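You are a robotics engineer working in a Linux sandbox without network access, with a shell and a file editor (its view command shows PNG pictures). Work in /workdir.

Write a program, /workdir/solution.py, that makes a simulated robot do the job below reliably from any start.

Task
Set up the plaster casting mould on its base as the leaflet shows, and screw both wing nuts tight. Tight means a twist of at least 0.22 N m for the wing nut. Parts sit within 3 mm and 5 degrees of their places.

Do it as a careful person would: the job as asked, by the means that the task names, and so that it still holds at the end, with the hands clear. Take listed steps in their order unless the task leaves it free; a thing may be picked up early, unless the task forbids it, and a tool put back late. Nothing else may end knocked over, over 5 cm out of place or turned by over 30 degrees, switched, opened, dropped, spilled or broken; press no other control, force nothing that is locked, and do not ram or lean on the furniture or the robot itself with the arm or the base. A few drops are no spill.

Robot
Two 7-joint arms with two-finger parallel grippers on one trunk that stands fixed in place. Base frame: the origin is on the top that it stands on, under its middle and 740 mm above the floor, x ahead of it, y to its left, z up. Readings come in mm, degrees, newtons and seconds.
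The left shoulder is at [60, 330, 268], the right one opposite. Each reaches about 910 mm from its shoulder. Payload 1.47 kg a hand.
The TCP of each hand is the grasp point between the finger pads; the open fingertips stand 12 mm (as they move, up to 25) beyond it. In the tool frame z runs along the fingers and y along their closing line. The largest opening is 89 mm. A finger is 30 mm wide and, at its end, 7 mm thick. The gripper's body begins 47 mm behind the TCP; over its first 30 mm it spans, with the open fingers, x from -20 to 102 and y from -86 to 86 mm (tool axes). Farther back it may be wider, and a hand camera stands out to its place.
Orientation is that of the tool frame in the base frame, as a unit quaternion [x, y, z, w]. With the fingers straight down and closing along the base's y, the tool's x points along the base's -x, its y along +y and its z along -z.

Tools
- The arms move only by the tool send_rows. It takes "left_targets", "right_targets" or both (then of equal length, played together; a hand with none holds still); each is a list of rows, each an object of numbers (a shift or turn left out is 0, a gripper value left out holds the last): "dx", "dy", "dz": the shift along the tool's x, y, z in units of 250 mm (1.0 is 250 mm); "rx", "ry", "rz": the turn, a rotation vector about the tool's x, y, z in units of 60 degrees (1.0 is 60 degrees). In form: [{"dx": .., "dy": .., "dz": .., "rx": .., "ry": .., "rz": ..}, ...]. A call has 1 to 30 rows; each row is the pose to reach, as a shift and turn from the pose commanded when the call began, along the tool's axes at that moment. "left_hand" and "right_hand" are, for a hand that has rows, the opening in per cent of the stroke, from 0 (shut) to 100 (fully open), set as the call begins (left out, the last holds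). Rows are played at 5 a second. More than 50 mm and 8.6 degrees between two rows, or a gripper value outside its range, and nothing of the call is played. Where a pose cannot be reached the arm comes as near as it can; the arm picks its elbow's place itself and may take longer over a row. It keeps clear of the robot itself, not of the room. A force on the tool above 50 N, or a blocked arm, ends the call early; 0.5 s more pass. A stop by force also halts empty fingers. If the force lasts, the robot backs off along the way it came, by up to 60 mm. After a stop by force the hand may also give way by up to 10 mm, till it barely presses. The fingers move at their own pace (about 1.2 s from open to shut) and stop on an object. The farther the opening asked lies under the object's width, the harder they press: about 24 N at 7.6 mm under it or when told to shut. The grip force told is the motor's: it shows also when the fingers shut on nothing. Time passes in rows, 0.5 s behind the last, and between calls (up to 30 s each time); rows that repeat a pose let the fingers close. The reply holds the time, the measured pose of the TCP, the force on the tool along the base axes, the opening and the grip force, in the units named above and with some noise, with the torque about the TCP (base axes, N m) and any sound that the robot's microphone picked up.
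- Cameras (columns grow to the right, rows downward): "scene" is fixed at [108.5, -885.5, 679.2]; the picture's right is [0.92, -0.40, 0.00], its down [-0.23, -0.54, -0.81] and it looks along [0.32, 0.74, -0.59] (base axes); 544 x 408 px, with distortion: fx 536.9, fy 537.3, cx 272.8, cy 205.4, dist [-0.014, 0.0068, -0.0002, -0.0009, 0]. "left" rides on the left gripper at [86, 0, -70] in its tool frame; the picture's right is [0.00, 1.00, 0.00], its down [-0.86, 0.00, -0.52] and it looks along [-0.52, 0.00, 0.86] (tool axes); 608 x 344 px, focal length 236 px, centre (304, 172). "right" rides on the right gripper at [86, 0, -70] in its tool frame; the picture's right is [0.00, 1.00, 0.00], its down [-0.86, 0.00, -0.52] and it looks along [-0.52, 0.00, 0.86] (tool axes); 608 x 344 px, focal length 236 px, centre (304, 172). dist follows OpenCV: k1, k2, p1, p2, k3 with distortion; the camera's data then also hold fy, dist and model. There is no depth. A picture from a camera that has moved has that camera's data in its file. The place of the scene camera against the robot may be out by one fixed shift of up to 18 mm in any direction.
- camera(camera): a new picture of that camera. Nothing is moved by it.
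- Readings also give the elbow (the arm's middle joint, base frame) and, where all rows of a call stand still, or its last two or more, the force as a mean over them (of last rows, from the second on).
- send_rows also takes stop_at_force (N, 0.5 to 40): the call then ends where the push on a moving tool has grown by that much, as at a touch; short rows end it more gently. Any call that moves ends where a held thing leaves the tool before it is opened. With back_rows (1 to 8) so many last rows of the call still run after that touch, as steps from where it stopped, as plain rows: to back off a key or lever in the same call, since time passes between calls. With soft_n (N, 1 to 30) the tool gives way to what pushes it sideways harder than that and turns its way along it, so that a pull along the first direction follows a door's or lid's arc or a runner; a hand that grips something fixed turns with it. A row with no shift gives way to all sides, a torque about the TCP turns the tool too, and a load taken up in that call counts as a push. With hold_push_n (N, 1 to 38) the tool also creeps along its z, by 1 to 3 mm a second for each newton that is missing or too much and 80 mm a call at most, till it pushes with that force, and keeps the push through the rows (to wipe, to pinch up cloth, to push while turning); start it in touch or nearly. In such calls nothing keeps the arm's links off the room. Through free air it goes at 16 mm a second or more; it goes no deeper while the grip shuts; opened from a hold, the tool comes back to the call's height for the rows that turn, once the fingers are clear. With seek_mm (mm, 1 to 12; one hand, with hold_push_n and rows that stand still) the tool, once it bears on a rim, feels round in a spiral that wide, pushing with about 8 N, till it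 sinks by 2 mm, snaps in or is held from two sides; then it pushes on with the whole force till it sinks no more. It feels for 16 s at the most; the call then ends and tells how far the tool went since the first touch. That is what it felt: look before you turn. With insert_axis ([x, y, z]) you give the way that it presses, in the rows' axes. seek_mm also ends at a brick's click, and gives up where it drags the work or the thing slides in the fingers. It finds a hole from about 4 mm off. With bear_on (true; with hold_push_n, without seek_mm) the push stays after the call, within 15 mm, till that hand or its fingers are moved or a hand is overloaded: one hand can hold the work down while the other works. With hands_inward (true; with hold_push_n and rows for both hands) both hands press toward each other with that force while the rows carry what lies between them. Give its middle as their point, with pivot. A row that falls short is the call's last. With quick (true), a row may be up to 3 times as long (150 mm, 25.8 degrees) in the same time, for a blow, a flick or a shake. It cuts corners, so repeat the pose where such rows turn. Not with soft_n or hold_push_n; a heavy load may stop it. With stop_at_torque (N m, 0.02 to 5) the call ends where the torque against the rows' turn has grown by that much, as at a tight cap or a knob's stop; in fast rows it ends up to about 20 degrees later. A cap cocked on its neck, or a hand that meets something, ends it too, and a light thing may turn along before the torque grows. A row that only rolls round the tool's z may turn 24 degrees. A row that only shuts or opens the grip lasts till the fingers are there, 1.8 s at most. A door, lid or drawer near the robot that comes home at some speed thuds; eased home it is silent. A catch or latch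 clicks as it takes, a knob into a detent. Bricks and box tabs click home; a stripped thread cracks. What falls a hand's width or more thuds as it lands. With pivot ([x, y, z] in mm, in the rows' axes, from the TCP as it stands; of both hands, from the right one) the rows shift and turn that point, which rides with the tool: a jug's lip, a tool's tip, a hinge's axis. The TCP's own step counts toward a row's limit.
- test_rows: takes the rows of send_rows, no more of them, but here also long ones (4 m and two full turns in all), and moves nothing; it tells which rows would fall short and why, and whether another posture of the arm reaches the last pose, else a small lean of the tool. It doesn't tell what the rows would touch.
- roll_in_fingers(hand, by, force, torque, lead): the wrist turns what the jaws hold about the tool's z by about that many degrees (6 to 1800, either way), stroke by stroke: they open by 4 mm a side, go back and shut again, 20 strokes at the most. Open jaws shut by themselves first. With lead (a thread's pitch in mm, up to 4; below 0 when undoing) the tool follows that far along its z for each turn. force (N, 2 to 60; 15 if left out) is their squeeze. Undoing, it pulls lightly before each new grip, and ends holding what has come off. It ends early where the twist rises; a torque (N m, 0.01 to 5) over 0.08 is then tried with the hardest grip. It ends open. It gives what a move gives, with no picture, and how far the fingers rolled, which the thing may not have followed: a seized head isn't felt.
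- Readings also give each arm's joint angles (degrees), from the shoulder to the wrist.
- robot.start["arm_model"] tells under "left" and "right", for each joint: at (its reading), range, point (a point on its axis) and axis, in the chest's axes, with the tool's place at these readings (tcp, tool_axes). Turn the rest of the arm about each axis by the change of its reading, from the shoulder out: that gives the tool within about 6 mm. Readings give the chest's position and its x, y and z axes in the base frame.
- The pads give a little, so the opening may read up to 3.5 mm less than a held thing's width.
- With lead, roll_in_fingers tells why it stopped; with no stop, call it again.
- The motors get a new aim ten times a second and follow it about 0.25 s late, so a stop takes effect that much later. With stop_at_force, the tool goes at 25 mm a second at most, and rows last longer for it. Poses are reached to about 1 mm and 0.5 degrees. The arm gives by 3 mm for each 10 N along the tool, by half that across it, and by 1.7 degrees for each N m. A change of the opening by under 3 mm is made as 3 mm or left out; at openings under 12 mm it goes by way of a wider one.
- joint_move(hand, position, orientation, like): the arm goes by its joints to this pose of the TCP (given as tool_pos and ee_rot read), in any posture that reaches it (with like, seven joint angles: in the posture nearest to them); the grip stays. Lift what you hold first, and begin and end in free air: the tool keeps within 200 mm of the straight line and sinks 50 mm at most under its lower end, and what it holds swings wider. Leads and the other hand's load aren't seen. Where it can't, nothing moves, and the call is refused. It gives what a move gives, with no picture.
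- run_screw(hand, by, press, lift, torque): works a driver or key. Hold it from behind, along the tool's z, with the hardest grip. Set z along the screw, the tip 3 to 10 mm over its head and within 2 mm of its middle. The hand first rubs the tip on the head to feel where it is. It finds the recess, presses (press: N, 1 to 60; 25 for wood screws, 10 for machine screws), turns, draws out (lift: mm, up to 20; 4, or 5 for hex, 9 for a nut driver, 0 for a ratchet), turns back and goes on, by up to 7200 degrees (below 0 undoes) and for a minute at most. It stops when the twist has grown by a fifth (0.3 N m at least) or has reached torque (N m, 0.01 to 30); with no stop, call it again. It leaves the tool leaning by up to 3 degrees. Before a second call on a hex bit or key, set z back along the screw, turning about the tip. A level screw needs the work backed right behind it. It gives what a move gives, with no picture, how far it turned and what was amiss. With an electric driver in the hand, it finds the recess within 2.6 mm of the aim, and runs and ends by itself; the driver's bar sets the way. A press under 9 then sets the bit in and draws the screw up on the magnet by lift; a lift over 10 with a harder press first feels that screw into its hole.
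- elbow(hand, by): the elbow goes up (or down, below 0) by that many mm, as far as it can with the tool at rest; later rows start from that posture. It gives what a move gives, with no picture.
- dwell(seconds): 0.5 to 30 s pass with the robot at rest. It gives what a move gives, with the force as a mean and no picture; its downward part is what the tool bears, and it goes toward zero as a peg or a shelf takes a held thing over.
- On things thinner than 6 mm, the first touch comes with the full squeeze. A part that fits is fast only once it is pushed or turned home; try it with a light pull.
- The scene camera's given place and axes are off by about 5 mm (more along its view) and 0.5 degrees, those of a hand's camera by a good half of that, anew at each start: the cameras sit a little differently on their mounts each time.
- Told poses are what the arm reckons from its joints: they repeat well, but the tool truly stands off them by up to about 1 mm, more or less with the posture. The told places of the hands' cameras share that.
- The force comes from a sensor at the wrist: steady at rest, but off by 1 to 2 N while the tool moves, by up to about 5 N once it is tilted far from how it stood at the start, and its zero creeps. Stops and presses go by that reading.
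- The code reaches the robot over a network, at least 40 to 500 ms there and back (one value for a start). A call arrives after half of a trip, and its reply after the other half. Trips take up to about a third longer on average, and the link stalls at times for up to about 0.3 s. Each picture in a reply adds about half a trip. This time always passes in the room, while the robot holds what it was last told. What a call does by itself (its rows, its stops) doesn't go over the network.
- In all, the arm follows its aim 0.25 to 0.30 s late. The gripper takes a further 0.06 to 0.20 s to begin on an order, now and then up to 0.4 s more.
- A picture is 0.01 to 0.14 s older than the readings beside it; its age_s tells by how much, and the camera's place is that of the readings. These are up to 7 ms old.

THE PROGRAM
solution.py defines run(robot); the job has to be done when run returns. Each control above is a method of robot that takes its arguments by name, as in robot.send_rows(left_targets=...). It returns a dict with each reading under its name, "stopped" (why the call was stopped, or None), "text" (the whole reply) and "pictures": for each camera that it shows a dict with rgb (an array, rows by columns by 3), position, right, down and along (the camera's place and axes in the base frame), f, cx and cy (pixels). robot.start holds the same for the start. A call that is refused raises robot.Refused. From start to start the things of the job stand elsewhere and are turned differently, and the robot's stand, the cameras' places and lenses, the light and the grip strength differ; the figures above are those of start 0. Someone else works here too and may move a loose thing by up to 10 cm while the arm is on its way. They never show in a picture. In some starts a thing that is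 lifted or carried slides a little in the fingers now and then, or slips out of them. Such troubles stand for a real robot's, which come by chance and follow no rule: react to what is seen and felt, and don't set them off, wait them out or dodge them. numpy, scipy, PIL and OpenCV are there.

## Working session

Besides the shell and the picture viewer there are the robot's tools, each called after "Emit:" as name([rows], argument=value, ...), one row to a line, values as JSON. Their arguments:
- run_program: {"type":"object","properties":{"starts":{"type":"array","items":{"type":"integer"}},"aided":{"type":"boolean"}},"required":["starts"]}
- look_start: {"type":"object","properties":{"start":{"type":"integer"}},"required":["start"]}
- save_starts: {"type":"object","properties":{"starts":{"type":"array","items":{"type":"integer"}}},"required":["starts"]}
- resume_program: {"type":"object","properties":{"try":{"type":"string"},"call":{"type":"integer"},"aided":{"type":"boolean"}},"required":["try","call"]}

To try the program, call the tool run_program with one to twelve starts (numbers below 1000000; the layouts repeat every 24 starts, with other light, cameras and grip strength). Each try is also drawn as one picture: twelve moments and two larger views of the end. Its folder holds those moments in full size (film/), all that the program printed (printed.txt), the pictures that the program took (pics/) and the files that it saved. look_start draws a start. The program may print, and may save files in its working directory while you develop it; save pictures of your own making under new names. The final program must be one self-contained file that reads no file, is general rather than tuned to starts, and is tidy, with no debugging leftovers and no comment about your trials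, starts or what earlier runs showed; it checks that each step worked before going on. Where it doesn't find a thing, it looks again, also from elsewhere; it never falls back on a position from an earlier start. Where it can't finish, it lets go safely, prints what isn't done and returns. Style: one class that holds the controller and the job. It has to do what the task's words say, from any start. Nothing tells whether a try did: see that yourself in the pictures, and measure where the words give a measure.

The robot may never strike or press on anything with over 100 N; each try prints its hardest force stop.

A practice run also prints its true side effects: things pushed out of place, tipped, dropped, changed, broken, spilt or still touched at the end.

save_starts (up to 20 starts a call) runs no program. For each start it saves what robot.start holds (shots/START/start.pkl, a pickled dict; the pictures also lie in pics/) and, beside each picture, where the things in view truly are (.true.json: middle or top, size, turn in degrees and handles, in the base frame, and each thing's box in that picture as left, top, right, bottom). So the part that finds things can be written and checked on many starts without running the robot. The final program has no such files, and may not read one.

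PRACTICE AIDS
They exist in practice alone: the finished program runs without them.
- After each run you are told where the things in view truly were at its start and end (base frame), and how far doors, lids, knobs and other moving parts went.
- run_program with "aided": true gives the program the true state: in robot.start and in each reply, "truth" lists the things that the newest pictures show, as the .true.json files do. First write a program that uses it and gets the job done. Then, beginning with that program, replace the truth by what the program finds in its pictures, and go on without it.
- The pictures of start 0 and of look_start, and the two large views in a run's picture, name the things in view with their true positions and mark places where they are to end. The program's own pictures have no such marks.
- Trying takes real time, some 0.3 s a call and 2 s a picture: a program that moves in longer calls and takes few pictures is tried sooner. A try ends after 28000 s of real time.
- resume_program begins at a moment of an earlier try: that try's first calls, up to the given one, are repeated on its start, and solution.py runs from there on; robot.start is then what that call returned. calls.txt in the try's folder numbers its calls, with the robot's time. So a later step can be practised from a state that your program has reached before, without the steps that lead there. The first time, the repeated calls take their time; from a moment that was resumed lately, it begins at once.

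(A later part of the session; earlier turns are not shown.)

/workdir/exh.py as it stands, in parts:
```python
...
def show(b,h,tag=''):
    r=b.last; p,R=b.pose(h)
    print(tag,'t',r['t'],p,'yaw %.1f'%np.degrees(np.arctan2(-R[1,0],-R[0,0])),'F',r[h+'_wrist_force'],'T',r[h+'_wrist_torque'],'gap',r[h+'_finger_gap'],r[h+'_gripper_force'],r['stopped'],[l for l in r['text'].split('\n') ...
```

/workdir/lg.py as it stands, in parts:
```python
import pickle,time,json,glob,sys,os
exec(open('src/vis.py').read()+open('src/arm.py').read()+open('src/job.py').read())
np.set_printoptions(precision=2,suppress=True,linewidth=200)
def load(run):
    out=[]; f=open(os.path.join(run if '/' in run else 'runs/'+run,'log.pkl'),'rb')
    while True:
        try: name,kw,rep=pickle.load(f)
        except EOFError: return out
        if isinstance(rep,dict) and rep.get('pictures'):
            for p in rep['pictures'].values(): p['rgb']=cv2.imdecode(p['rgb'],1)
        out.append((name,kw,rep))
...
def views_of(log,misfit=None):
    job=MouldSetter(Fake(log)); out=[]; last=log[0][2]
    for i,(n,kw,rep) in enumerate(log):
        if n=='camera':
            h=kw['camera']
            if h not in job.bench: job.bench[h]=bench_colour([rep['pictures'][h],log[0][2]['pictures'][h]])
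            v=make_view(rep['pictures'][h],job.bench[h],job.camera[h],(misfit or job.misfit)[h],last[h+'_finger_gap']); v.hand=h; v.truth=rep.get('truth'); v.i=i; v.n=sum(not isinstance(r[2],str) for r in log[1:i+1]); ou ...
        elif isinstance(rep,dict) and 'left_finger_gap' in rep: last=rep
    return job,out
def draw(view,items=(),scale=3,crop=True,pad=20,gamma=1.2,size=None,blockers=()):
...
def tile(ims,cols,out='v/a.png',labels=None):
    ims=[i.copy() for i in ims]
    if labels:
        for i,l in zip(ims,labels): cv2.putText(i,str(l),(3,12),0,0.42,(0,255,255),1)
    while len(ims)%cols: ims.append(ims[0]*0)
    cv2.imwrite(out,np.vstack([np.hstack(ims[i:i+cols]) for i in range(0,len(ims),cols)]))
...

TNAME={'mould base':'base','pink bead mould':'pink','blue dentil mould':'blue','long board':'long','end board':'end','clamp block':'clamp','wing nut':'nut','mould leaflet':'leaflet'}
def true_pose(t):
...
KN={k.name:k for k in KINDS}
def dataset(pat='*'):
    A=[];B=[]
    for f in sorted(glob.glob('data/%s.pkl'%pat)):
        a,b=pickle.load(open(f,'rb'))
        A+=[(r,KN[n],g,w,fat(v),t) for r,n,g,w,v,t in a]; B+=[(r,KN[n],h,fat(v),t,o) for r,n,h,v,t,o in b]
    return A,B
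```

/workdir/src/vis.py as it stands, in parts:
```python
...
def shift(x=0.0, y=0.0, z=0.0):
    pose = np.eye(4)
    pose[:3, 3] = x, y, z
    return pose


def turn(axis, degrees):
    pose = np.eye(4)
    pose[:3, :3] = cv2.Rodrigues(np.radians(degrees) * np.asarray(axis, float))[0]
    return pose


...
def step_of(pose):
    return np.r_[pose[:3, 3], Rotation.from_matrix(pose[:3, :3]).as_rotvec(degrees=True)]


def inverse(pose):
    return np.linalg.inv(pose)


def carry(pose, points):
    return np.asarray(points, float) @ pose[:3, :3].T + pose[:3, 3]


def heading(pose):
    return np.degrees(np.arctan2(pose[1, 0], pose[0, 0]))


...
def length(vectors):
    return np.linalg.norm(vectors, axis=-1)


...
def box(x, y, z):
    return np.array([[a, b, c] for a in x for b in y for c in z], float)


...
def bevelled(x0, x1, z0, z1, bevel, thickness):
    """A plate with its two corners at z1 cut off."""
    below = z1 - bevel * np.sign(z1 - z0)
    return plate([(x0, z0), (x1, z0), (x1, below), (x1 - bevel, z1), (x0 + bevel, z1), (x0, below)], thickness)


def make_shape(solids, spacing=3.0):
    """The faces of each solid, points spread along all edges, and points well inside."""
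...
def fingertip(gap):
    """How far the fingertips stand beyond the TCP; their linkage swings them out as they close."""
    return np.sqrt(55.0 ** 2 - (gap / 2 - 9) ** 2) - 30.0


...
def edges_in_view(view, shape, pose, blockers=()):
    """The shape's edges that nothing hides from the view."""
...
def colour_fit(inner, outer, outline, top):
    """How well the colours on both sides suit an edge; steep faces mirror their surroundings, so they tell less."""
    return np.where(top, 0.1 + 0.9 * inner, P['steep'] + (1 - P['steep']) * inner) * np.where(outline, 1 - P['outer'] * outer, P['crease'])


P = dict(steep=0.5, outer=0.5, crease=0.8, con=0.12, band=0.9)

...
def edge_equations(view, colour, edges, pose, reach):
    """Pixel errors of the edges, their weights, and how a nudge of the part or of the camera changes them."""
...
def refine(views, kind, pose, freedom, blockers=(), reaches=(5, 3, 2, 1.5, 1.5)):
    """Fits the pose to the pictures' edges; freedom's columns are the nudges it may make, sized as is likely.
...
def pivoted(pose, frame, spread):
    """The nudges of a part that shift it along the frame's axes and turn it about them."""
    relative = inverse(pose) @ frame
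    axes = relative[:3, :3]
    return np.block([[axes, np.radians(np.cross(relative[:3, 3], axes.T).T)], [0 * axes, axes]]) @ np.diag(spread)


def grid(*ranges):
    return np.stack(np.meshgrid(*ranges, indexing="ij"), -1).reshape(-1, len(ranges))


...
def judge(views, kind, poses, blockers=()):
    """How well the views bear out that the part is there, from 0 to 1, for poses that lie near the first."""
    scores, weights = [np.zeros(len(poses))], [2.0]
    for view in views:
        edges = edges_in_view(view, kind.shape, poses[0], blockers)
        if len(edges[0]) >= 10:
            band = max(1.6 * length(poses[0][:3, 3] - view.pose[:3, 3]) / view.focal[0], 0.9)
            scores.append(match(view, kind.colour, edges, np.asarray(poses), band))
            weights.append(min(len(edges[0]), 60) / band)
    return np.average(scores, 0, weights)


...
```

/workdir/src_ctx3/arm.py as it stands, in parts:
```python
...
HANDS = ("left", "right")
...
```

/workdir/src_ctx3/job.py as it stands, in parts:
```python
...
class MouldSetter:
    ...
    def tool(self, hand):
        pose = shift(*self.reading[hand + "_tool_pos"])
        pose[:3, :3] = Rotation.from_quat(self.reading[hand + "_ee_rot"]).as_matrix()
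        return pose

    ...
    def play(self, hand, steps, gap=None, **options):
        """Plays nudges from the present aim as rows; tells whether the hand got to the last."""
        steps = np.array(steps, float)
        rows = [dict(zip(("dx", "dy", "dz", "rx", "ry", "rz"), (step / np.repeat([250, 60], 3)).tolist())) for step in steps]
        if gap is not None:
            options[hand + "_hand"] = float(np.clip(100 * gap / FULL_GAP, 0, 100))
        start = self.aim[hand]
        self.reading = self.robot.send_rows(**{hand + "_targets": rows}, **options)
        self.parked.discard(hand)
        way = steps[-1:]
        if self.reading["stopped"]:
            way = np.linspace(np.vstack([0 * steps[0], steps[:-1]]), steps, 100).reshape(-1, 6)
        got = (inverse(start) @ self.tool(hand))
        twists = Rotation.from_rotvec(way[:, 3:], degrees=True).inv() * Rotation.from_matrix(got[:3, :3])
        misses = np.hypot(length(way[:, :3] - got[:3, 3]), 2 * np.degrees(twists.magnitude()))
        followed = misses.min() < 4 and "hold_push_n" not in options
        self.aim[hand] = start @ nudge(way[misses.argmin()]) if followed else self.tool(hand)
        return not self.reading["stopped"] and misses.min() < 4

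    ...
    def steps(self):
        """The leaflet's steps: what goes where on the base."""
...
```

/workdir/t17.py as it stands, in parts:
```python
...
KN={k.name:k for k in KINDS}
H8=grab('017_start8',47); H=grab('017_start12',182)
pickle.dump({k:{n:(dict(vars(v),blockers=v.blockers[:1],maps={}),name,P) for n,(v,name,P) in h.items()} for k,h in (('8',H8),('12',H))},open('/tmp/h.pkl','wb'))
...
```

View /workdir/v/a.png

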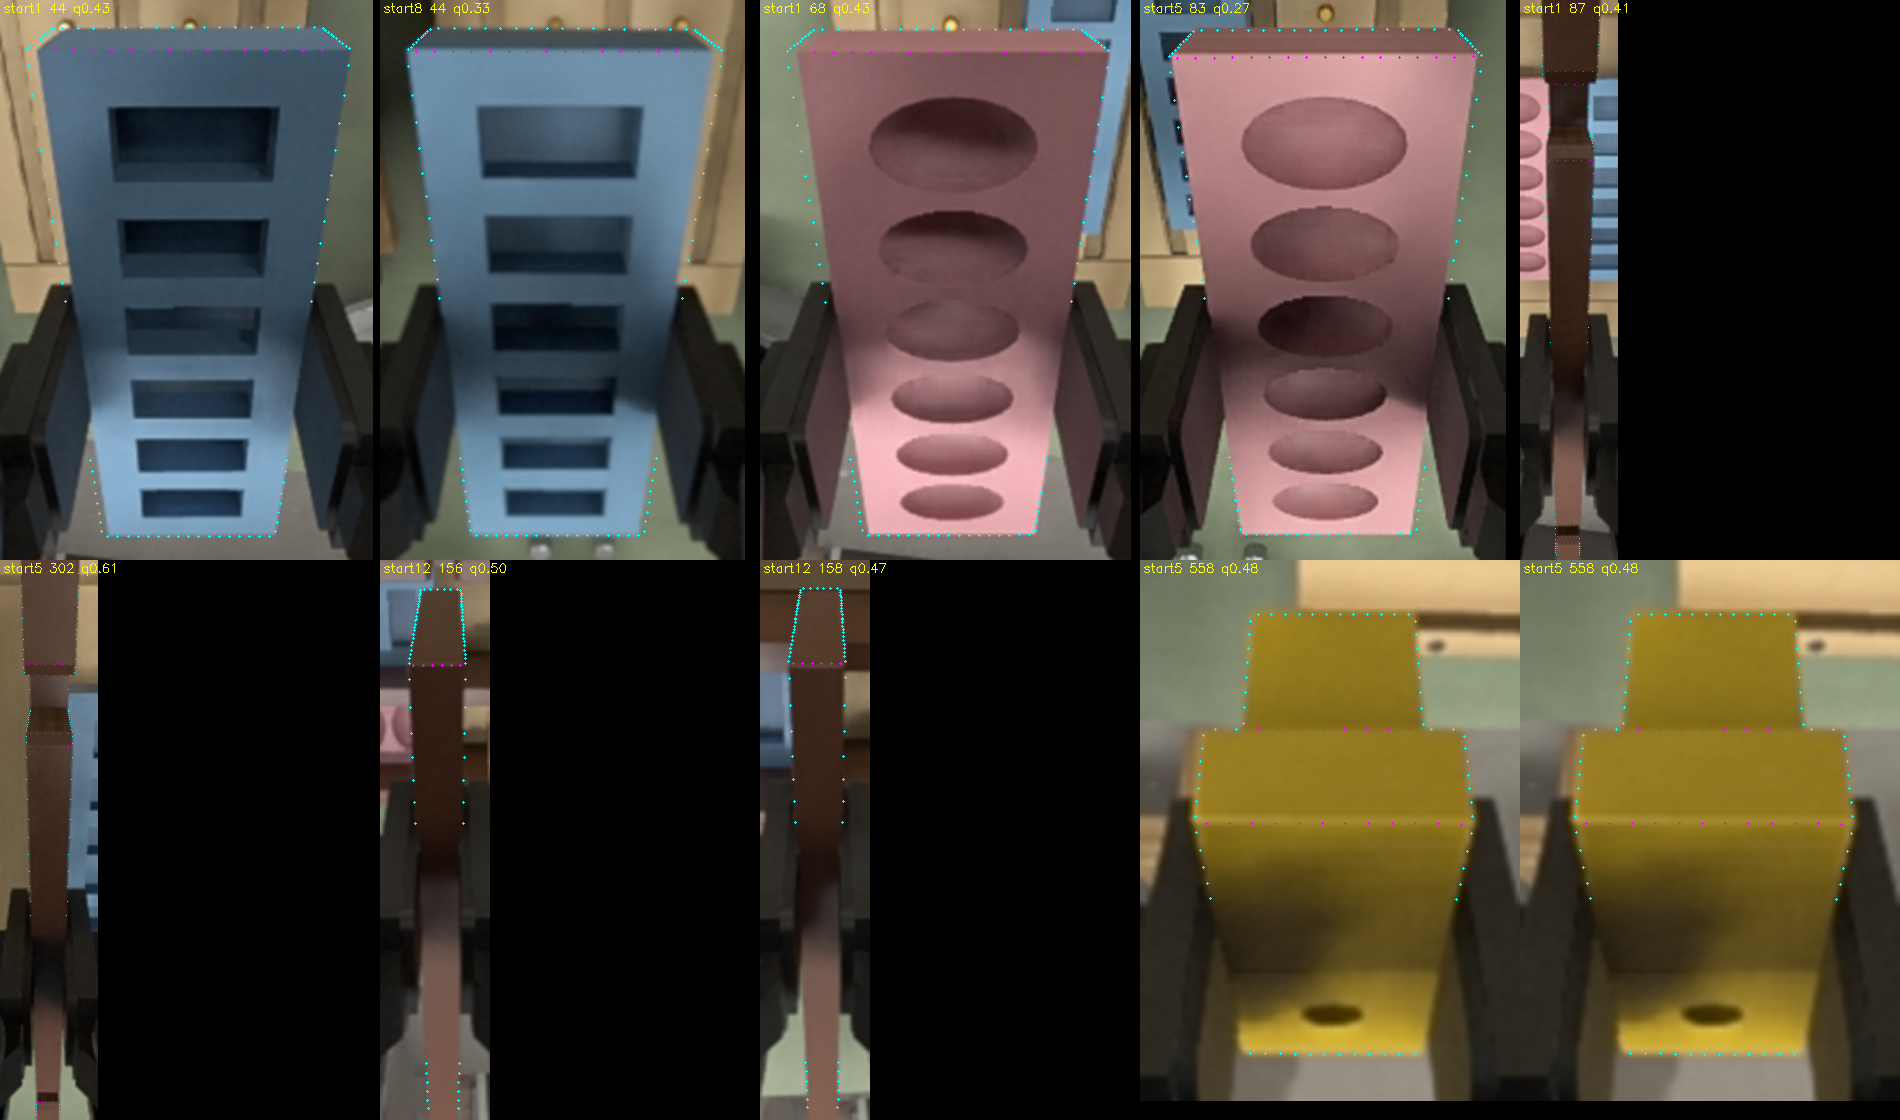

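```bash
cd /workdir; cat > t21.py <<'EOF'
from lg import *
A,B=dataset()
SQ=make_shape([box((-65,65),(-23.25,23.25),(0,19))],2.0)
def candidates(views, kind, pose, frame, steps, blockers=(), most=4):
    nudges = np.tile(np.eye(4), (len(steps), 1, 1))
    nudges[:, :3, 3], nudges[:, :3, :3] = steps[:, :3], Rotation.from_rotvec(steps[:, 3:], degrees=True).as_matrix()
    poses = np.r_[[pose], frame @ nudges @ inverse(frame) @ pose]
    scores = judge(views, kind, poses, blockers)[1:] - 0.001 * length(steps)
    out=[]
    for _ in range(most):
        best=scores.argmax(); out.append(poses[best+1]); scores[length(steps-steps[best])<4]=-1
    return out
def held(view,kind,pose,width):
    pad = view.tool @ shift(z=fingertip(width) - 8)
    kept = refine([view], kind, pose, pivoted(pose, pad, (0.1, 1, 0.1, 0.05, 0.1, 0.3)), reaches=(4, 2, 1.5))[0]
    slides = grid(np.arange(-12, 13, 1.2), [0], np.arange(-3, 13, 1.5), [0], np.arange(-15, 16, 2.5), [0])
    fits = [refine([view], kind, start, pivoted(start, pad, (2, 0.5, 2, 0.05, 2, 0.3)), reaches=(4, 3, 2, 1.5, 1.5))
                for start in (kept, *candidates([view], kind, kept, pad, slides))]
    return fits
t0=time.time()
for r,kind,g,w,v,t in A:
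    v.blockers=v.blockers[:1]
    if 'mould' in kind.name: kind=Record(**dict(vars(kind),shape=SQ))
    pose=v.tool@inverse(g)
    fits=held(v,kind,pose,w)
    def err(p): 
        e=(carry(p,kind.shape.middle)-t['centre'])@v.tool[:3,:3]
        return '%5.1f %5.1f %4.1f'%(e[0],e[2],np.degrees(np.arccos(min(1,p[2,2])))-t['tilt'])
    o=np.argsort([-q for p,q in fits])
    print(r[9:],v.n,kind.name[:5],'prior',err(pose),'| kept',err(fits[0][0]),'q%.2f'%fits[0][1],'| best',o[0],err(fits[o[0]][0]),'q%.2f'%fits[o[0]][1])
print((time.time()-t0)/len(A))
EOF
python t21.py
```

```text
1 44 blue  prior  -1.2  -0.4  0.2 | kept  -1.0  -0.1  0.2 q0.66 | best 0  -1.0  -0.1  0.2 q0.66
1 46 blue  prior  -0.9  -0.7 -0.5 | kept  -0.6  -0.4 -0.4 q0.66 | best 0  -0.6  -0.4 -0.4 q0.66
1 68 pink  prior  -0.7  -0.3  0.2 | kept  -1.1   0.1  0.2 q0.68 | best 0  -1.1   0.1  0.2 q0.68
1 70 pink  prior  -0.3  -0.1 -0.2 | kept  -0.7   0.2 -0.1 q0.69 | best 0  -0.7   0.2 -0.1 q0.69
1 87 long  prior  -1.3   0.4  0.2 | kept  -1.4   0.9  0.5 q0.56 | best 2  -1.7   1.5  1.3 q0.56
1 89 long  prior  -1.2   0.1  0.2 | kept  -1.3   0.6  0.4 q0.56 | best 0  -1.3   0.6  0.4 q0.56
1 93 long  prior  -1.3   0.5  0.2 | kept  -1.4   0.9  0.4 q0.56 | best 0  -1.4   0.9  0.4 q0.56
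1 114 long  prior  -1.2   0.4  0.2 | kept  -1.2   0.7  0.4 q0.59 | best 0  -1.2   0.7  0.4 q0.59
1 116 long  prior  -0.6   0.3  0.2 | kept  -0.5   0.7  0.2 q0.57 | best 0  -0.5   0.7  0.2 q0.57
1 133 long  prior  -1.6  -0.2  0.1 | kept  -1.3   0.9  0.1 q0.60 | best 2  -1.3   1.1  0.2 q0.61
1 135 long  prior  -1.4  -0.5  0.1 | kept  -1.0   0.5  0.1 q0.62 | best 1  -1.1   0.7  0.1 q0.63
1 139 long  prior  -1.3  -0.3  0.2 | kept  -0.9   0.6  0.3 q0.62 | best 2  -1.1   1.2  0.7 q0.62
1 218 end b prior  -0.2  -0.2 -0.9 | kept  -0.2   0.5 -0.4 q0.52 | best 3  -0.6   1.9 -0.0 q0.54
1 220 end b prior  -0.1  -0.2  0.3 | kept   0.2  -0.2 -0.1 q0.38 | best 3   9.5  -6.7 15.9 q0.61
1 224 end b prior   0.4  -0.5  0.3 | kept   0.6  -0.3 -0.1 q0.44 | best 2   0.3   1.2 -0.5 q0.44
12 45 blue  prior   0.7  -0.5  0.2 | kept  -0.0  -0.3  0.1 q0.60 | best 1  -0.0  -0.3  0.1 q0.61
12 47 blue  prior   1.1   0.3 -0.6 | kept   0.5   0.5 -0.7 q0.60 | best 0   0.5   0.5 -0.7 q0.60
12 64 pink  prior  -0.1  -0.4  0.1 | kept  -0.6  -0.2  0.0 q0.72 | best 0  -0.6  -0.2  0.0 q0.72
12 66 pink  prior  -0.4  -0.1  0.4 | kept  -0.9   0.2  0.3 q0.66 | best 1  -0.9   0.2  0.2 q0.66
12 83 long  prior   0.2   0.3  0.2 | kept  -0.5   0.3  0.3 q0.62 | best 0  -0.5   0.3  0.3 q0.62
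12 85 long  prior   0.5   0.9  0.1 | kept  -0.2   0.9  0.4 q0.56 | best 0  -0.2   0.9  0.4 q0.56
12 102 long  prior   0.1   1.0  0.2 | kept  -0.6   0.8  0.3 q0.64 | best 1  -0.5   0.3  0.2 q0.65
12 104 long  prior   0.3   0.8  0.2 | kept  -0.4   0.6  0.4 q0.60 | best 1  -0.2   0.2  0.2 q0.60
12 108 long  prior  -0.5   1.1  0.4 | kept  -1.3   0.9  0.4 q0.60 | best 0  -1.3   0.9  0.4 q0.60
12 133 long  prior   0.1   0.8  0.1 | kept  -0.3   0.7  0.5 q0.57 | best 1  -0.2   0.3  0.3 q0.57
12 135 long  prior   0.3   0.6  0.3 | kept  -0.1   0.1  0.2 q0.58 | best 1   0.1  -0.2  0.2 q0.59
12 139 long  prior   0.6   1.1  0.3 | kept   0.2   0.9  0.3 q0.53 | best 1   0.4   0.2  0.3 q0.55
12 156 end b prior   0.3   0.6  0.2 | kept  -0.6   1.2  0.0 q0.52 | best 3  -1.6   4.9  0.6 q0.54
12 158 end b prior   0.9   0.6  0.2 | kept   0.9   0.6  0.6 q0.49 | best 0   0.9   0.6  0.6 q0.49
12 162 end b prior   0.4   0.8 -0.4 | kept   0.5   0.8 -0.8 q0.49 | best 0   0.5   0.8 -0.8 q0.49
12 179 end b prior  -6.8   0.8  0.2 | kept  -4.8   0.4  0.3 q0.28 | best 0  -4.8   0.4  0.3 q0.28
12 181 end b prior  -6.3   0.8  0.4 | kept  -4.8   0.8  1.0 q0.27 | best 1  -0.7  -0.4 -0.5 q0.55
12 185 end b prior  -6.8   0.1  0.3 | kept  -5.4  -0.1  0.1 q0.25 | best 4  -1.3   2.8 -0.2 q0.47
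12 247 end b prior  -4.6  10.3 -16.8 | kept  -4.6  10.6 -16.8 q0.15 | best 3   1.5   0.3 -1.2 q0.35
12 249 end b prior  -4.3  10.5 11.8 | kept  -4.1  10.6 11.5 q0.14 | best 1 -16.1   1.6 -0.9 q0.27
12 253 end b prior  -4.6   9.9 17.7 | kept  -4.6   9.9 17.8 q0.15 | best 1 -15.9   2.3  2.6 q0.27
12 320 end b prior  -5.5   0.3  0.1 | kept  -3.4  -0.1  0.2 q0.29 | best 2  -1.5  -4.7  3.7 q0.44
12 322 end b prior  -5.8   0.3 -0.5 | kept  -1.9   0.6  0.1 q0.49 | best 1  -1.2   2.1 -0.8 q0.61
12 326 end b prior  -5.7  -0.1  0.2 | kept  -4.8  -0.1  0.9 q0.26 | best 1  -1.0  -1.3 -1.2 q0.52
5 45 blue  prior  -1.1   0.2  0.1 | kept  -0.1   0.5  0.1 q0.68 | best 1  -0.1   0.5  0.1 q0.69
5 47 blue  prior  -1.0  -0.8  0.0 | kept  -0.0  -0.5 -0.1 q0.63 | best 4  -0.0  -0.6 -0.1 q0.65
5 64 blue  prior  -2.0   1.9 -0.8 | kept  -0.9   0.7 -0.8 q0.68 | best 1  -0.8   0.7 -0.8 q0.69
5 66 blue  prior  -1.1   0.9  0.0 | kept   0.0  -0.3 -0.1 q0.63 | best 4   0.0  -0.3 -0.1 q0.64
5 83 pink  prior  -1.1   0.3  0.2 | kept  -0.4   0.2  0.3 q0.72 | best 0  -0.4   0.2  0.3 q0.72
5 85 pink  prior  -1.1   1.0 -0.5 | kept  -0.4   0.8 -0.8 q0.69 | best 0  -0.4   0.8 -0.8 q0.69
5 102 long  prior   0.3   0.2  0.2 | kept   0.2   0.7  0.2 q0.58 | best 3   0.4   0.1  0.6 q0.61
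5 104 long  prior  -0.7  -0.2  0.1 | kept  -0.8   0.5  0.1 q0.58 | best 1  -1.0   0.4  0.2 q0.60
5 108 long  prior   0.2   0.1  0.4 | kept   0.1   0.8  0.4 q0.58 | best 3   0.4  -0.2  0.4 q0.59
5 157 long  prior  -5.4  -0.8  0.0 | kept  -3.8   0.2  1.3 q0.31 | best 2  -0.2  -0.2  0.0 q0.59
5 173 long  prior   0.2  -5.8 -7.8 | kept   0.6  -5.5 -7.7 q0.22 | best 1   0.4   0.6  0.1 q0.72
5 189 long  prior -10.0   0.3  0.3 | kept  -8.9   0.4  0.3 q0.25 | best 0  -8.9   0.4  0.3 q0.25
5 191 long  prior -10.3  -0.0 -0.0 | kept  -9.5  -0.1 -0.2 q0.23 | best 2  -5.6   2.6  3.8 q0.24
5 195 long  prior -10.7   0.3  0.0 | kept  -9.3   0.3 -0.5 q0.23 | best 4  -7.5   0.2  0.9 q0.26
5 258 long  prior   0.2   1.1  0.2 | kept   0.3   0.7  0.3 q0.60 | best 0   0.3   0.7  0.3 q0.60
5 260 long  prior   0.1   0.5  0.4 | kept   0.3   0.0  0.2 q0.61 | best 0   0.3   0.0  0.2 q0.61
5 264 long  prior   0.5   0.2  0.4 | kept   0.7  -0.3  0.3 q0.61 | best 0   0.7  -0.3  0.3 q0.61
5 296 long  prior  -0.6   0.5  0.1 | kept  -0.3   0.6  0.2 q0.62 | best 0  -0.3   0.6  0.2 q0.62
5 298 long  prior  -0.1   0.1  0.1 | kept   0.2   0.1  0.2 q0.63 | best 0   0.2   0.1  0.2 q0.63
5 302 long  prior  -0.4   0.8  0.3 | kept  -0.1   0.8  0.2 q0.62 | best 0  -0.1   0.8  0.2 q0.62
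5 327 end b prior  -2.0   1.0  0.4 | kept  -1.2   0.6  0.3 q0.49 | best 0  -1.2   0.6  0.3 q0.49
5 329 end b prior  -2.1   0.4  0.4 | kept  -1.2  -0.2  0.4 q0.47 | best 1  -0.9  -0.5  0.4 q0.48
5 362 end b prior  -2.5   0.7  0.3 | kept  -1.9   0.7  0.6 q0.50 | best 1  -1.5   3.9  0.9 q0.57
5 364 end b prior  -3.1   0.6  0.3 | kept  -1.4   1.4  2.0 q0.36 | best 0  -1.4   1.4  2.0 q0.36
5 368 end b prior  -3.1   0.3  0.3 | kept  -2.0   0.4 -0.8 q0.31 | best 4  -0.7  -0.2 -1.7 q0.41
5 432 end b prior  -6.6  -3.3 -6.8 | kept  -6.2  -3.4 -6.9 q0.17 | best 1  -1.5 -13.4  7.6 q0.19
5 434 end b prior  -6.8  -3.5  7.3 | kept  -6.5  -3.6  7.2 q0.18 | best 1  -2.4  -0.6  1.6 q0.53
5 438 end b prior  -6.2  -2.3  9.4 | kept  -6.6  -2.8  9.1 q0.18 | best 3  -1.7  -1.9  2.0 q0.49
5 500 end b prior  -5.2  -8.1 -6.7 | kept  -5.4  -8.2 -6.8 q0.21 | best 2  -6.8  -7.8  1.1 q0.24
5 502 end b prior  -4.8  -8.1  7.0 | kept  -5.6  -7.7  7.2 q0.20 | best 2  -3.7   1.2  4.6 q0.30
5 506 end b prior  -5.7  -8.2  2.7 | kept  -5.6  -8.0  3.0 q0.15 | best 1  -1.5   0.7 -0.4 q0.51
5 558 clamp prior  -1.0   0.5  0.0 | kept  -0.5  -0.4  0.4 q0.58 | best 0  -0.5  -0.4  0.4 q0.58
5 560 clamp prior  -1.9   0.4 -0.4 | kept  -1.5  -0.3 -0.7 q0.57 | best 2  -1.3  -0.6 -0.7 q0.58
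5 577 clamp prior  -2.3   0.5  0.1 | kept  -1.3  -0.1  0.1 q0.58 | best 0  -1.3  -0.1  0.1 q0.58
5 579 clamp prior  -1.8   0.6  0.5 | kept  -0.9   0.0 -0.1 q0.60 | best 0  -0.9   0.0 -0.1 q0.60
8 44 blue  prior  -1.0  -0.1  0.1 | kept  -0.3   0.1  0.2 q0.59 | best 0  -0.3   0.1  0.2 q0.59
8 46 blue  prior  -0.6   0.1  0.5 | kept   0.1   0.2  0.5 q0.53 | best 0   0.1   0.2  0.5 q0.53
8 63 blue  prior  -2.4   0.7  0.2 | kept  -1.6  -0.3  0.2 q0.59 | best 0  -1.6  -0.3  0.2 q0.59
8 65 blue  prior  -1.7   1.0  0.2 | kept  -0.9  -0.1  0.2 q0.48 | best 0  -0.9  -0.1  0.2 q0.48
0.1464767242089296
```

```bash
cd /workdir; cat > t22.py <<'EOF'
from lg import *
A,B=dataset()
def truth_pose(v,kind,g,t):
    p=v.tool@inverse(g); best=[]
    for sgn in (1,-1):
        R=turn(Z,heading(p))@turn(Y,sgn*t['tilt'])
        T=shift(*t['centre'])@R@shift(*-kind.shape.middle)
        T=T@shift(y=(inverse(T)@p)[1,3])
        pad=v.tool@shift(z=17)
        best.append(refine([v],kind,T,pivoted(T,pad,(1,0.5,1,0.05,0.7,0.3)),reaches=(5,4,3,2,1.5,1.5)))
    return max(best,key=lambda b:b[1])
ims=[];lab=[]
for r,kind,g,w,v,t in A:
    if (r[9:],v.n) in (('5',189),('5',362),('5',432),('5',500),('12',156),('12',179),('12',247),('1',220)):
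        v.blockers=v.blockers[:1]
        p,q=truth_pose(v,kind,g,t)
        print(v.n,step_of(inverse(v.tool)@p@g).round(1),q,judge([v],kind,[p]),judge([v],kind,[v.tool@inverse(g)]))
        im=draw(v,[(kind.shape,p)],scale=5,crop=False)[200:1250,1400:1640]
        ims.append(im); lab.append('%s %d q%.2f'%(r[4:],v.n,q))
tile(ims,8,labels=lab)
EOF
python t22.py
```

```text
220 [ 0.   0.8 -0.1 -0.   0.4  0. ] 0.356967147174477 [0.42] [0.39]
156 [-0.6 -0.2 -0.4  0.   0.1  0. ] 0.4857669740101323 [0.81] [0.76]
179 [ 6.1 -0.3 -0.6 -0.2 -0.2  0. ] 0.41175629915491085 [0.46] [0.45]
247 [ 16.2  -0.3  -1.   -0.2 -17.4  -0. ] 0.4476820295807083 [0.59] [0.38]
189 [10.6 -0.1  0.1  0.2 -0.2 -0. ] 0.6283546405291086 [0.71] [0.65]
362 [ 1.9  0.1 -0.6  0.3  0.2 -0.1] 0.5335776064838983 [0.84] [0.79]
432 [ 8.6  0.   7.1  0.1 -7.  -0.1] 0.47021716666787233 [0.52] [0.7]
500 [ 7.2 -0.  11.6  0.2 -6.9 -0.1] 0.45591987436653963 [0.52] [0.67]
```

View /workdir/v/a.png

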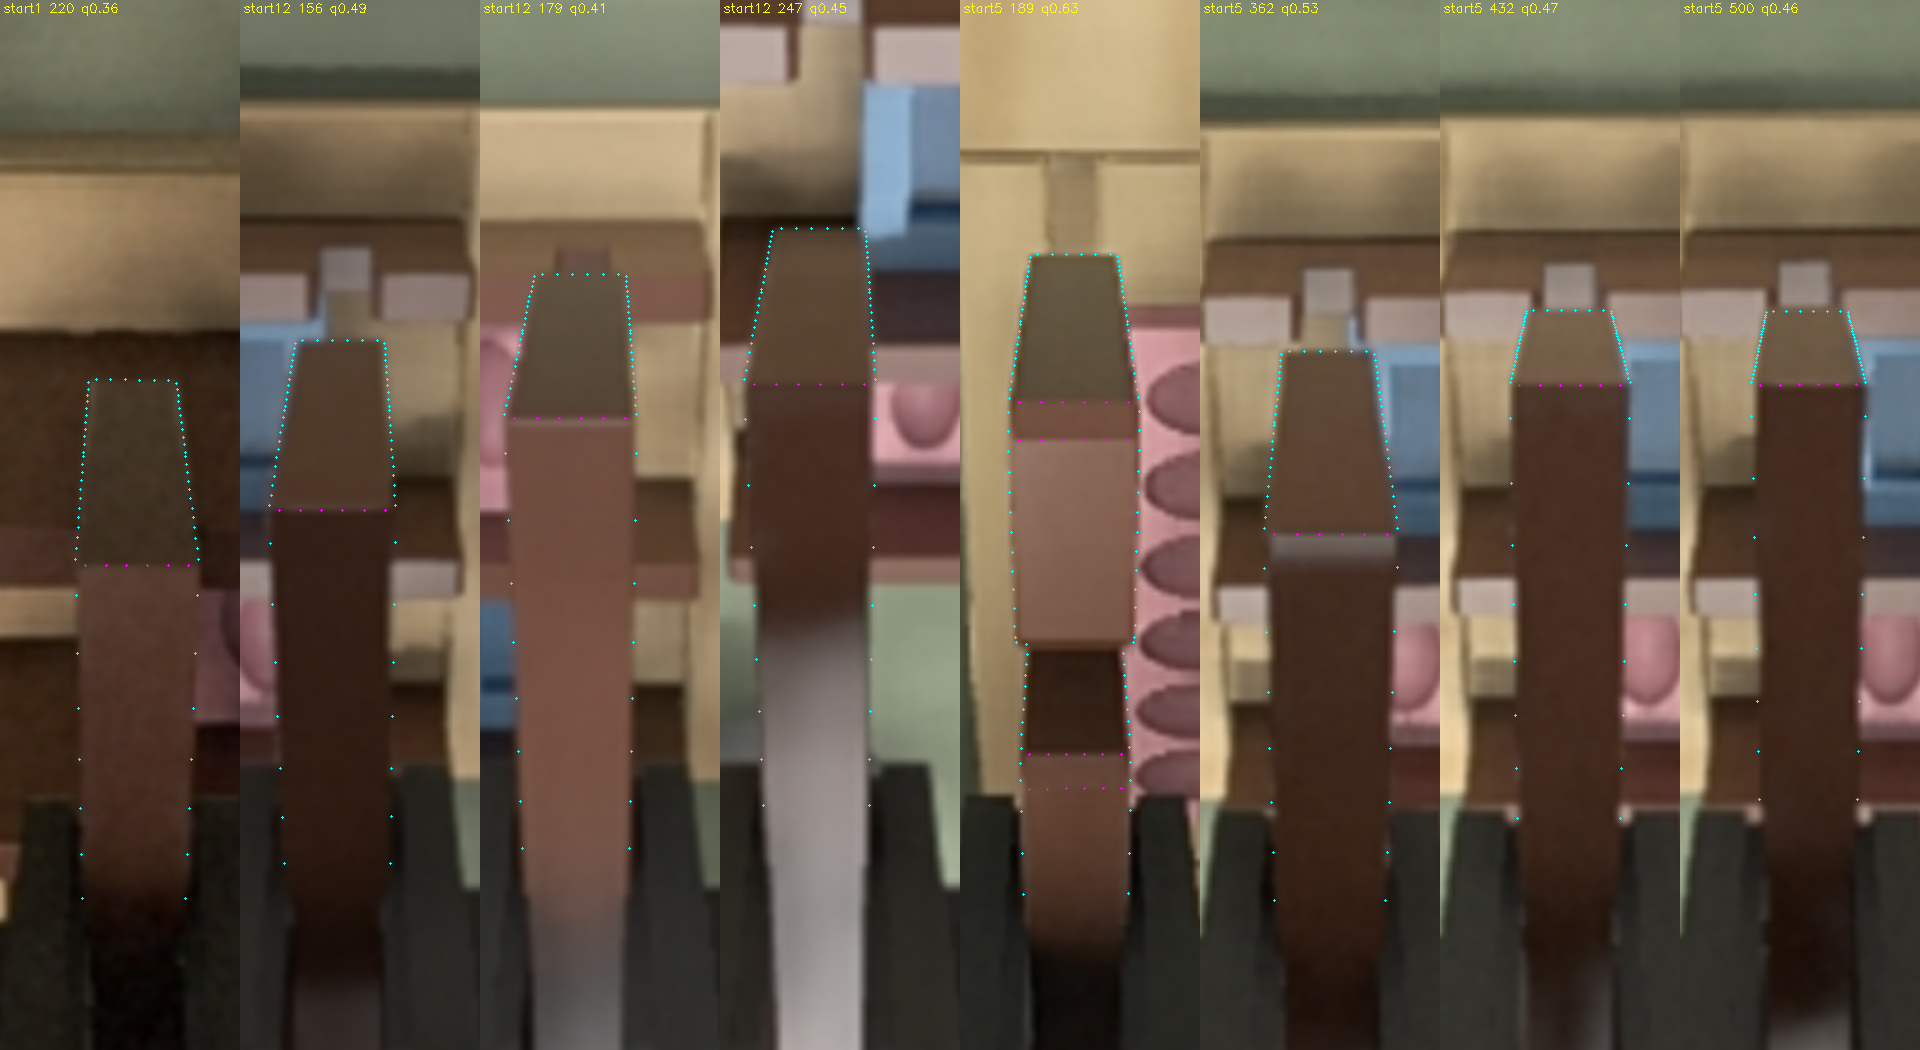

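```bash
cd /workdir; python - <<'EOF'
from lg import *
import collections
for run in ('017_start1','017_start5','017_start12','017_start8'):
    log=load(run); G=collections.Counter()
    for n,kw,rep in log:
        if n=='send_rows' and isinstance(rep,dict):
            for h in HANDS:
                if kw.get(h+'_hand')==0: G[(h[0],rep[h+'_finger_gap'],round(rep[h+'_gripper_force']))]+=1
    print(run,sorted(G))
A,B=dataset()
for th in (9,8.7,8.4):
  for name in ('long board','end board'):
    kind=KN[name]
    S=make_shape([box((-80, 80), (-th/2,th/2), (22, 44))] + [bevelled(a, b, 23, 0, 2, th) for a, b in ((-80, -63.4), (-53, -5.2), (5.2, 53), (63.4, 80))], 1.5) if name[0]=='e' else make_shape([box((-95, 95), (-th/2,th/2), (0, 27))] + [bevelled(a, b, 26, 49, 2, th) for a, b in ((-95, -75.7), (-65.3, 65.3), (75.7, 95))], 1.5)
    k=Record(**dict(vars(kind),shape=S)); E=[]
    for r,kd,g,w,v,t in A:
        if kd is kind and length(carry(v.tool@inverse(g),kind.shape.middle)-t['centre'])<2.7:
            v.blockers=v.blockers[:1]
            pose=v.tool@inverse(g); pad=v.tool@shift(z=17)
            p,q=refine([v],k,pose,pivoted(pose,pad,(2,1,.01,.05,.01,.3)),reaches=(5,4,2,1.5))
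            ed=edges_in_view(v,S,p); e,wt,_,_=edge_equations(v,'brown',ed,p,1.5)
            side=abs(ed[1][:,1])>0.9
            E.append((np.average(e[side],weights=wt[side]),q))
    print(th,name,np.mean(E,0),np.std(E,0),len(E))
EOF
```

```text
017_start1 [('l', 9.0, 25), ('l', 9.3, 25), ('l', 46.4, 24), ('r', 9.3, 25)]
017_start5 [('l', 8.9, 28), ('l', 9.2, 28), ('l', 24.1, 28), ('l', 46.5, 26), ('r', 8.9, 28), ('r', 9.2, 28), ('r', 24.1, 27), ('r', 24.1, 28)]
017_start12 [('r', 8.8, 28), ('r', 9.2, 28), ('r', 46.4, 26), ('r', 46.4, 27)]
017_start8 [('l', 46.0, 26), ('l', 46.0, 27), ('l', 46.4, 26), ('l', 46.4, 27)]
9 long board [-0.04  0.54] [0.04 0.04] 25
9 end board [0.   0.45] [0.07 0.05] 8
8.7 long board [0.15 0.46] [0.06 0.03] 25
8.7 end board [0.13 0.39] [0.07 0.08] 8
8.4 long board [0.13 0.35] [0.11 0.04] 25
8.4 end board [0.14 0.32] [0.07 0.06] 8
```

```bash
cd /workdir; python - <<'EOF'
s=open('src/vis.py').read()
s=s.replace("""    return np.where(top, 0.1 + 0.9 * inner, P['steep'] + (1 - P['steep']) * inner) * np.where(outline, 1 - P['outer'] * outer, P['crease'])
""","""    return np.where(top, (P['top'] + (1-P['top']) * inner) * np.where(outline, 1 - P['outer'] * outer, 1), P['steep']+(P['s1']-P['steep'])*inner)
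""").replace("P = dict(steep=0.5, outer=0.5, crease=0.8, con=0.12, band=0.9)","P = dict(top=0.2,steep=0.8,s1=0.8, outer=0.4, con=0.12, band=0.3,px=1.5)")
s=s.replace("band = max(1.6 * length(poses[0][:3, 3] - view.pose[:3, 3]) / view.focal[0], 0.9)","band = P['px'] * length(carry(poses[0], edges[0]) - view.pose[:3, 3]).mean() / view.focal[0]")
open('src/vis.py','w').write(s)
EOF
cat > t21.py <<'EOF'
from lg import *
A,B=dataset()
SQ=make_shape([box((-65,65),(-23.25,23.25),(0,19))],2.0)
Q=dict(most=5,pen=0.002,fin=0.004,xs=0.8,ts=2.0)
for a in sys.argv[2:]:
    k,x=a.split('='); (P if k in P else Q)[k]=eval(x)
def candidates(views, kind, pose, frame, steps, blockers=()):
    nudges = np.tile(np.eye(4), (len(steps), 1, 1))
    nudges[:, :3, 3], nudges[:, :3, :3] = steps[:, :3], Rotation.from_rotvec(steps[:, 3:], degrees=True).as_matrix()
    poses = np.r_[[pose], frame @ nudges @ inverse(frame) @ pose]
    scores = judge(views, kind, poses, blockers)[1:] - Q['pen'] * length(steps)
    out=[]
    for _ in range(Q['most']):
        best=scores.argmax(); out.append(poses[best+1]); scores[length(steps-steps[best])<4]=-1
    return out
def held(view,kind,pose,width):
    pad = view.tool @ shift(z=fingertip(width) - 8)
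    kept = refine([view], kind, pose, pivoted(pose, pad, (0.1, 1, 0.1, 0.05, 0.1, 0.3)), reaches=(4, 2, 1.5))[0]
    slides = grid(np.arange(-12, 12.1, Q['xs']), [0], np.arange(-2, 13, 2), [0], np.arange(-18, 18.1, Q['ts']), [0])
    fits = [refine([view], kind, start, pivoted(start, pad, (2, 0.5, 2, 0.05, 2, 0.3)), reaches=(3, 2, 1.5, 1.5))
                for start in (kept, *candidates([view], kind, kept, pad, slides))]
    return [(p,q-Q['fin']*length(step_of(inverse(pad)@p@inverse(kept)@pad))) for p,q in fits]
t0=time.time(); E=[]
for r,kind,g,w,v,t in A:
    v.blockers=v.blockers[:1]
    if 'mould' in kind.name: kind=Record(**dict(vars(kind),shape=SQ))
    pose=v.tool@inverse(g)
    fits=held(v,kind,pose,w)
    def err(p): 
        e=(carry(p,kind.shape.middle)-t['centre'])@v.tool[:3,:3]
        return np.array((e[0],e[2],np.degrees(np.arccos(min(1,p[2,2])))-t['tilt'])).round(1)
    o=np.argsort([-q for p,q in fits]); e=err(fits[o[0]][0]); E.append(e)
    if sys.argv[1]=='v' and abs(e).max()>2: print(r[9:],v.n,kind.name[:5],'prior',err(pose),'| kept',err(fits[0][0]),'q%.2f'%fits[0][1],'| best',o[0],e,'q%.2f'%fits[o[0]][1])
E=np.array(E); print(sys.argv[2:],'bad>2',(abs(E).max(1)>2).sum(),'>4',(abs(E).max(1)>4).sum(),'of',len(E),np.median(abs(E),0),'%.2fs'%((time.time()-t0)/len(A)))
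EOF
python t21.py v & python t21.py q px=2.2; wait;  python t21.py q con=0.06 &  python t21.py q top=0.6 outer=0.2; wait
```

```text
1 87 long  prior [-1.3  0.4  0.2] | kept [-0.8 -0.5  0.5] q0.30 | best 3 [-2.4  3.8  2.3] q0.38
12 156 end b prior [0.3 0.6 0.2] | kept [-0.5  1.1  0. ] q0.51 | best 2 [-1.1  2.9  0.3] q0.51
12 181 end b prior [-6.3  0.8  0.4] | kept [-5.2  0.7  1. ] q0.27 | best 1 [-0.7  2.8  0.8] q0.56
12 320 end b prior [-5.5  0.3  0.1] | kept [-4.5 -0.   0.3] q0.27 | best 2 [-1.2 -3.3  2.7] q0.51
5 108 long  prior [0.2 0.1 0.4] | kept [0.2 0.6 0.4] q0.55 | best 2 [-0.9  2.3  1.2] q0.55
5 362 end b prior [-2.5  0.7  0.3] | kept [-2.   0.7  0.5] q0.47 | best 1 [-1.   2.5  2.2] q0.52
5 434 end b prior [-6.8 -3.5  7.3] | kept [-6.7 -3.6  7.1] q0.22 | best 1 [-2.7  5.2  0.8] q0.45
5 438 end b prior [-6.2 -2.3  9.4] | kept [-6.6 -2.9  9.1] q0.21 | best 2 [-2.2  1.7  2. ] q0.38
5 502 end b prior [-4.8 -8.1  7. ] | kept [-5.  -7.7  7.4] q0.19 | best 2 [-0.9 -2.2 -1.3] q0.38
[] bad>2 9 >4 1 of 78 [0.6 0.5 0.3] 0.18s
['px=2.2'] bad>2 12 >4 4 of 78 [0.6 0.5 0.3] 0.19s
['top=0.6', 'outer=0.2'] bad>2 11 >4 2 of 78 [0.6 0.5 0.3] 0.11s
['con=0.06'] bad>2 9 >4 2 of 78 [0.6 0.5 0.3] 0.11s
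```

```bash
cd /workdir; sed -i "s/pivoted(start, pad, (2, 0.5, 2, 0.05, 2, 0.3)), reaches=(3, 2, 1.5, 1.5))/pivoted(start, pad, (Q['s'], 1, Q['s'], 0.05, Q['s'], 0.5)), reaches=Q['r'])/; s/xs=0.8,ts=2.0)/xs=0.8,ts=2.0,s=6,r=(3,2,1.5,1.5))/" t21.py; python t21.py v s=6 & python t21.py v s=15; wait;  python t21.py v s=8 "r=(3,3,2,2,1.5,1.5,1.5)"
```

```text
12 156 end b prior [0.3 0.6 0.2] | kept [-1.1  3.1  0.4] q0.51 | best 1 [-1.   3.   0.3] q0.51
12 181 end b prior [-6.3  0.8  0.4] | kept [-3.4  0.8  2.4] q0.28 | best 2 [-0.6  2.4  0.7] q0.58
5 362 end b prior [-2.5  0.7  0.3] | kept [-1.7 -0.7  0.3] q0.47 | best 1 [-1.3  3.7  2.4] q0.53
5 432 end b prior [-6.6 -3.3 -6.8] | kept [-5.7 -4.  -6.4] q0.16 | best 3 [-1.8  2.8 -0.1] q0.60
5 434 end b prior [-6.8 -3.5  7.3] | kept [-7.  -4.4  6.5] q0.21 | best 4 [-2.5  0.5  1.2] q0.45
5 500 end b prior [-5.2 -8.1 -6.7] | kept [-4.6 -6.3 -4.2] q0.22 | best 1 [-1.2  2.5 -1. ] q0.49
5 502 end b prior [-4.8 -8.1  7. ] | kept [-6.3 -3.4  7.4] q0.23 | best 4 [-1.  -2.3 -1.5] q0.39
['s=15'] bad>2 7 >4 0 of 78 [0.6 0.5 0.3] 0.11s
12 156 end b prior [0.3 0.6 0.2] | kept [-1.   2.6  0.3] q0.51 | best 0 [-1.   2.6  0.3] q0.51
12 320 end b prior [-5.5  0.3  0.1] | kept [-2.3 -0.6  0.9] q0.34 | best 2 [-1.  -2.1  2. ] q0.53
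5 108 long  prior [0.2 0.1 0.4] | kept [0.2 0.7 0.4] q0.55 | best 2 [-0.7  2.1  1.1] q0.55
5 362 end b prior [-2.5  0.7  0.3] | kept [-1.8  0.1  0.5] q0.48 | best 1 [-1.2  3.4  2.4] q0.53
5 432 end b prior [-6.6 -3.3 -6.8] | kept [-5.9 -3.7 -6.6] q0.16 | best 3 [-1.9  3.2 -0.1] q0.59
5 434 end b prior [-6.8 -3.5  7.3] | kept [-6.8 -4.1  6.7] q0.21 | best 4 [-2.6  1.6  0.9] q0.46
5 500 end b prior [-5.2 -8.1 -6.7] | kept [-4.8 -7.  -4.7] q0.20 | best 1 [-1.1  2.3 -1. ] q0.49
5 502 end b prior [-4.8 -8.1  7. ] | kept [-5.7 -5.4  7.1] q0.23 | best 4 [-0.6 -4.6 -2. ] q0.39
['s=6'] bad>2 8 >4 1 of 78 [0.6 0.5 0.3] 0.11s
12 156 end b prior [0.3 0.6 0.2] | kept [-1.1  3.1  0.4] q0.51 | best 2 [-1.2  3.5  0.4] q0.52
12 181 end b prior [-6.3  0.8  0.4] | kept [-1.4  0.7  1.2] q0.42 | best 2 [-0.6  2.2  0.7] q0.57
5 362 end b prior [-2.5  0.7  0.3] | kept [-1.6 -0.9  0.3] q0.49 | best 3 [-1.2  2.8  0.7] q0.56
5 432 end b prior [-6.6 -3.3 -6.8] | kept [-4.1 -4.1 -5.1] q0.18 | best 2 [-1.7  2.2  0. ] q0.60
5 434 end b prior [-6.8 -3.5  7.3] | kept [-6.1 -3.9  7.5] q0.21 | best 4 [-2.5  1.3  0.9] q0.47
5 438 end b prior [-6.2 -2.3  9.4] | kept [-6.2 -4.4  7.5] q0.22 | best 2 [-2.   1.9  2.5] q0.39
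5 500 end b prior [-5.2 -8.1 -6.7] | kept [-4.6 -6.6 -4.3] q0.22 | best 1 [-1.1  2.3 -1. ] q0.49
['s=8', 'r=(3,3,2,2,1.5,1.5,1.5)'] bad>2 7 >4 0 of 78 [0.6 0.6 0.3] 0.17s
```

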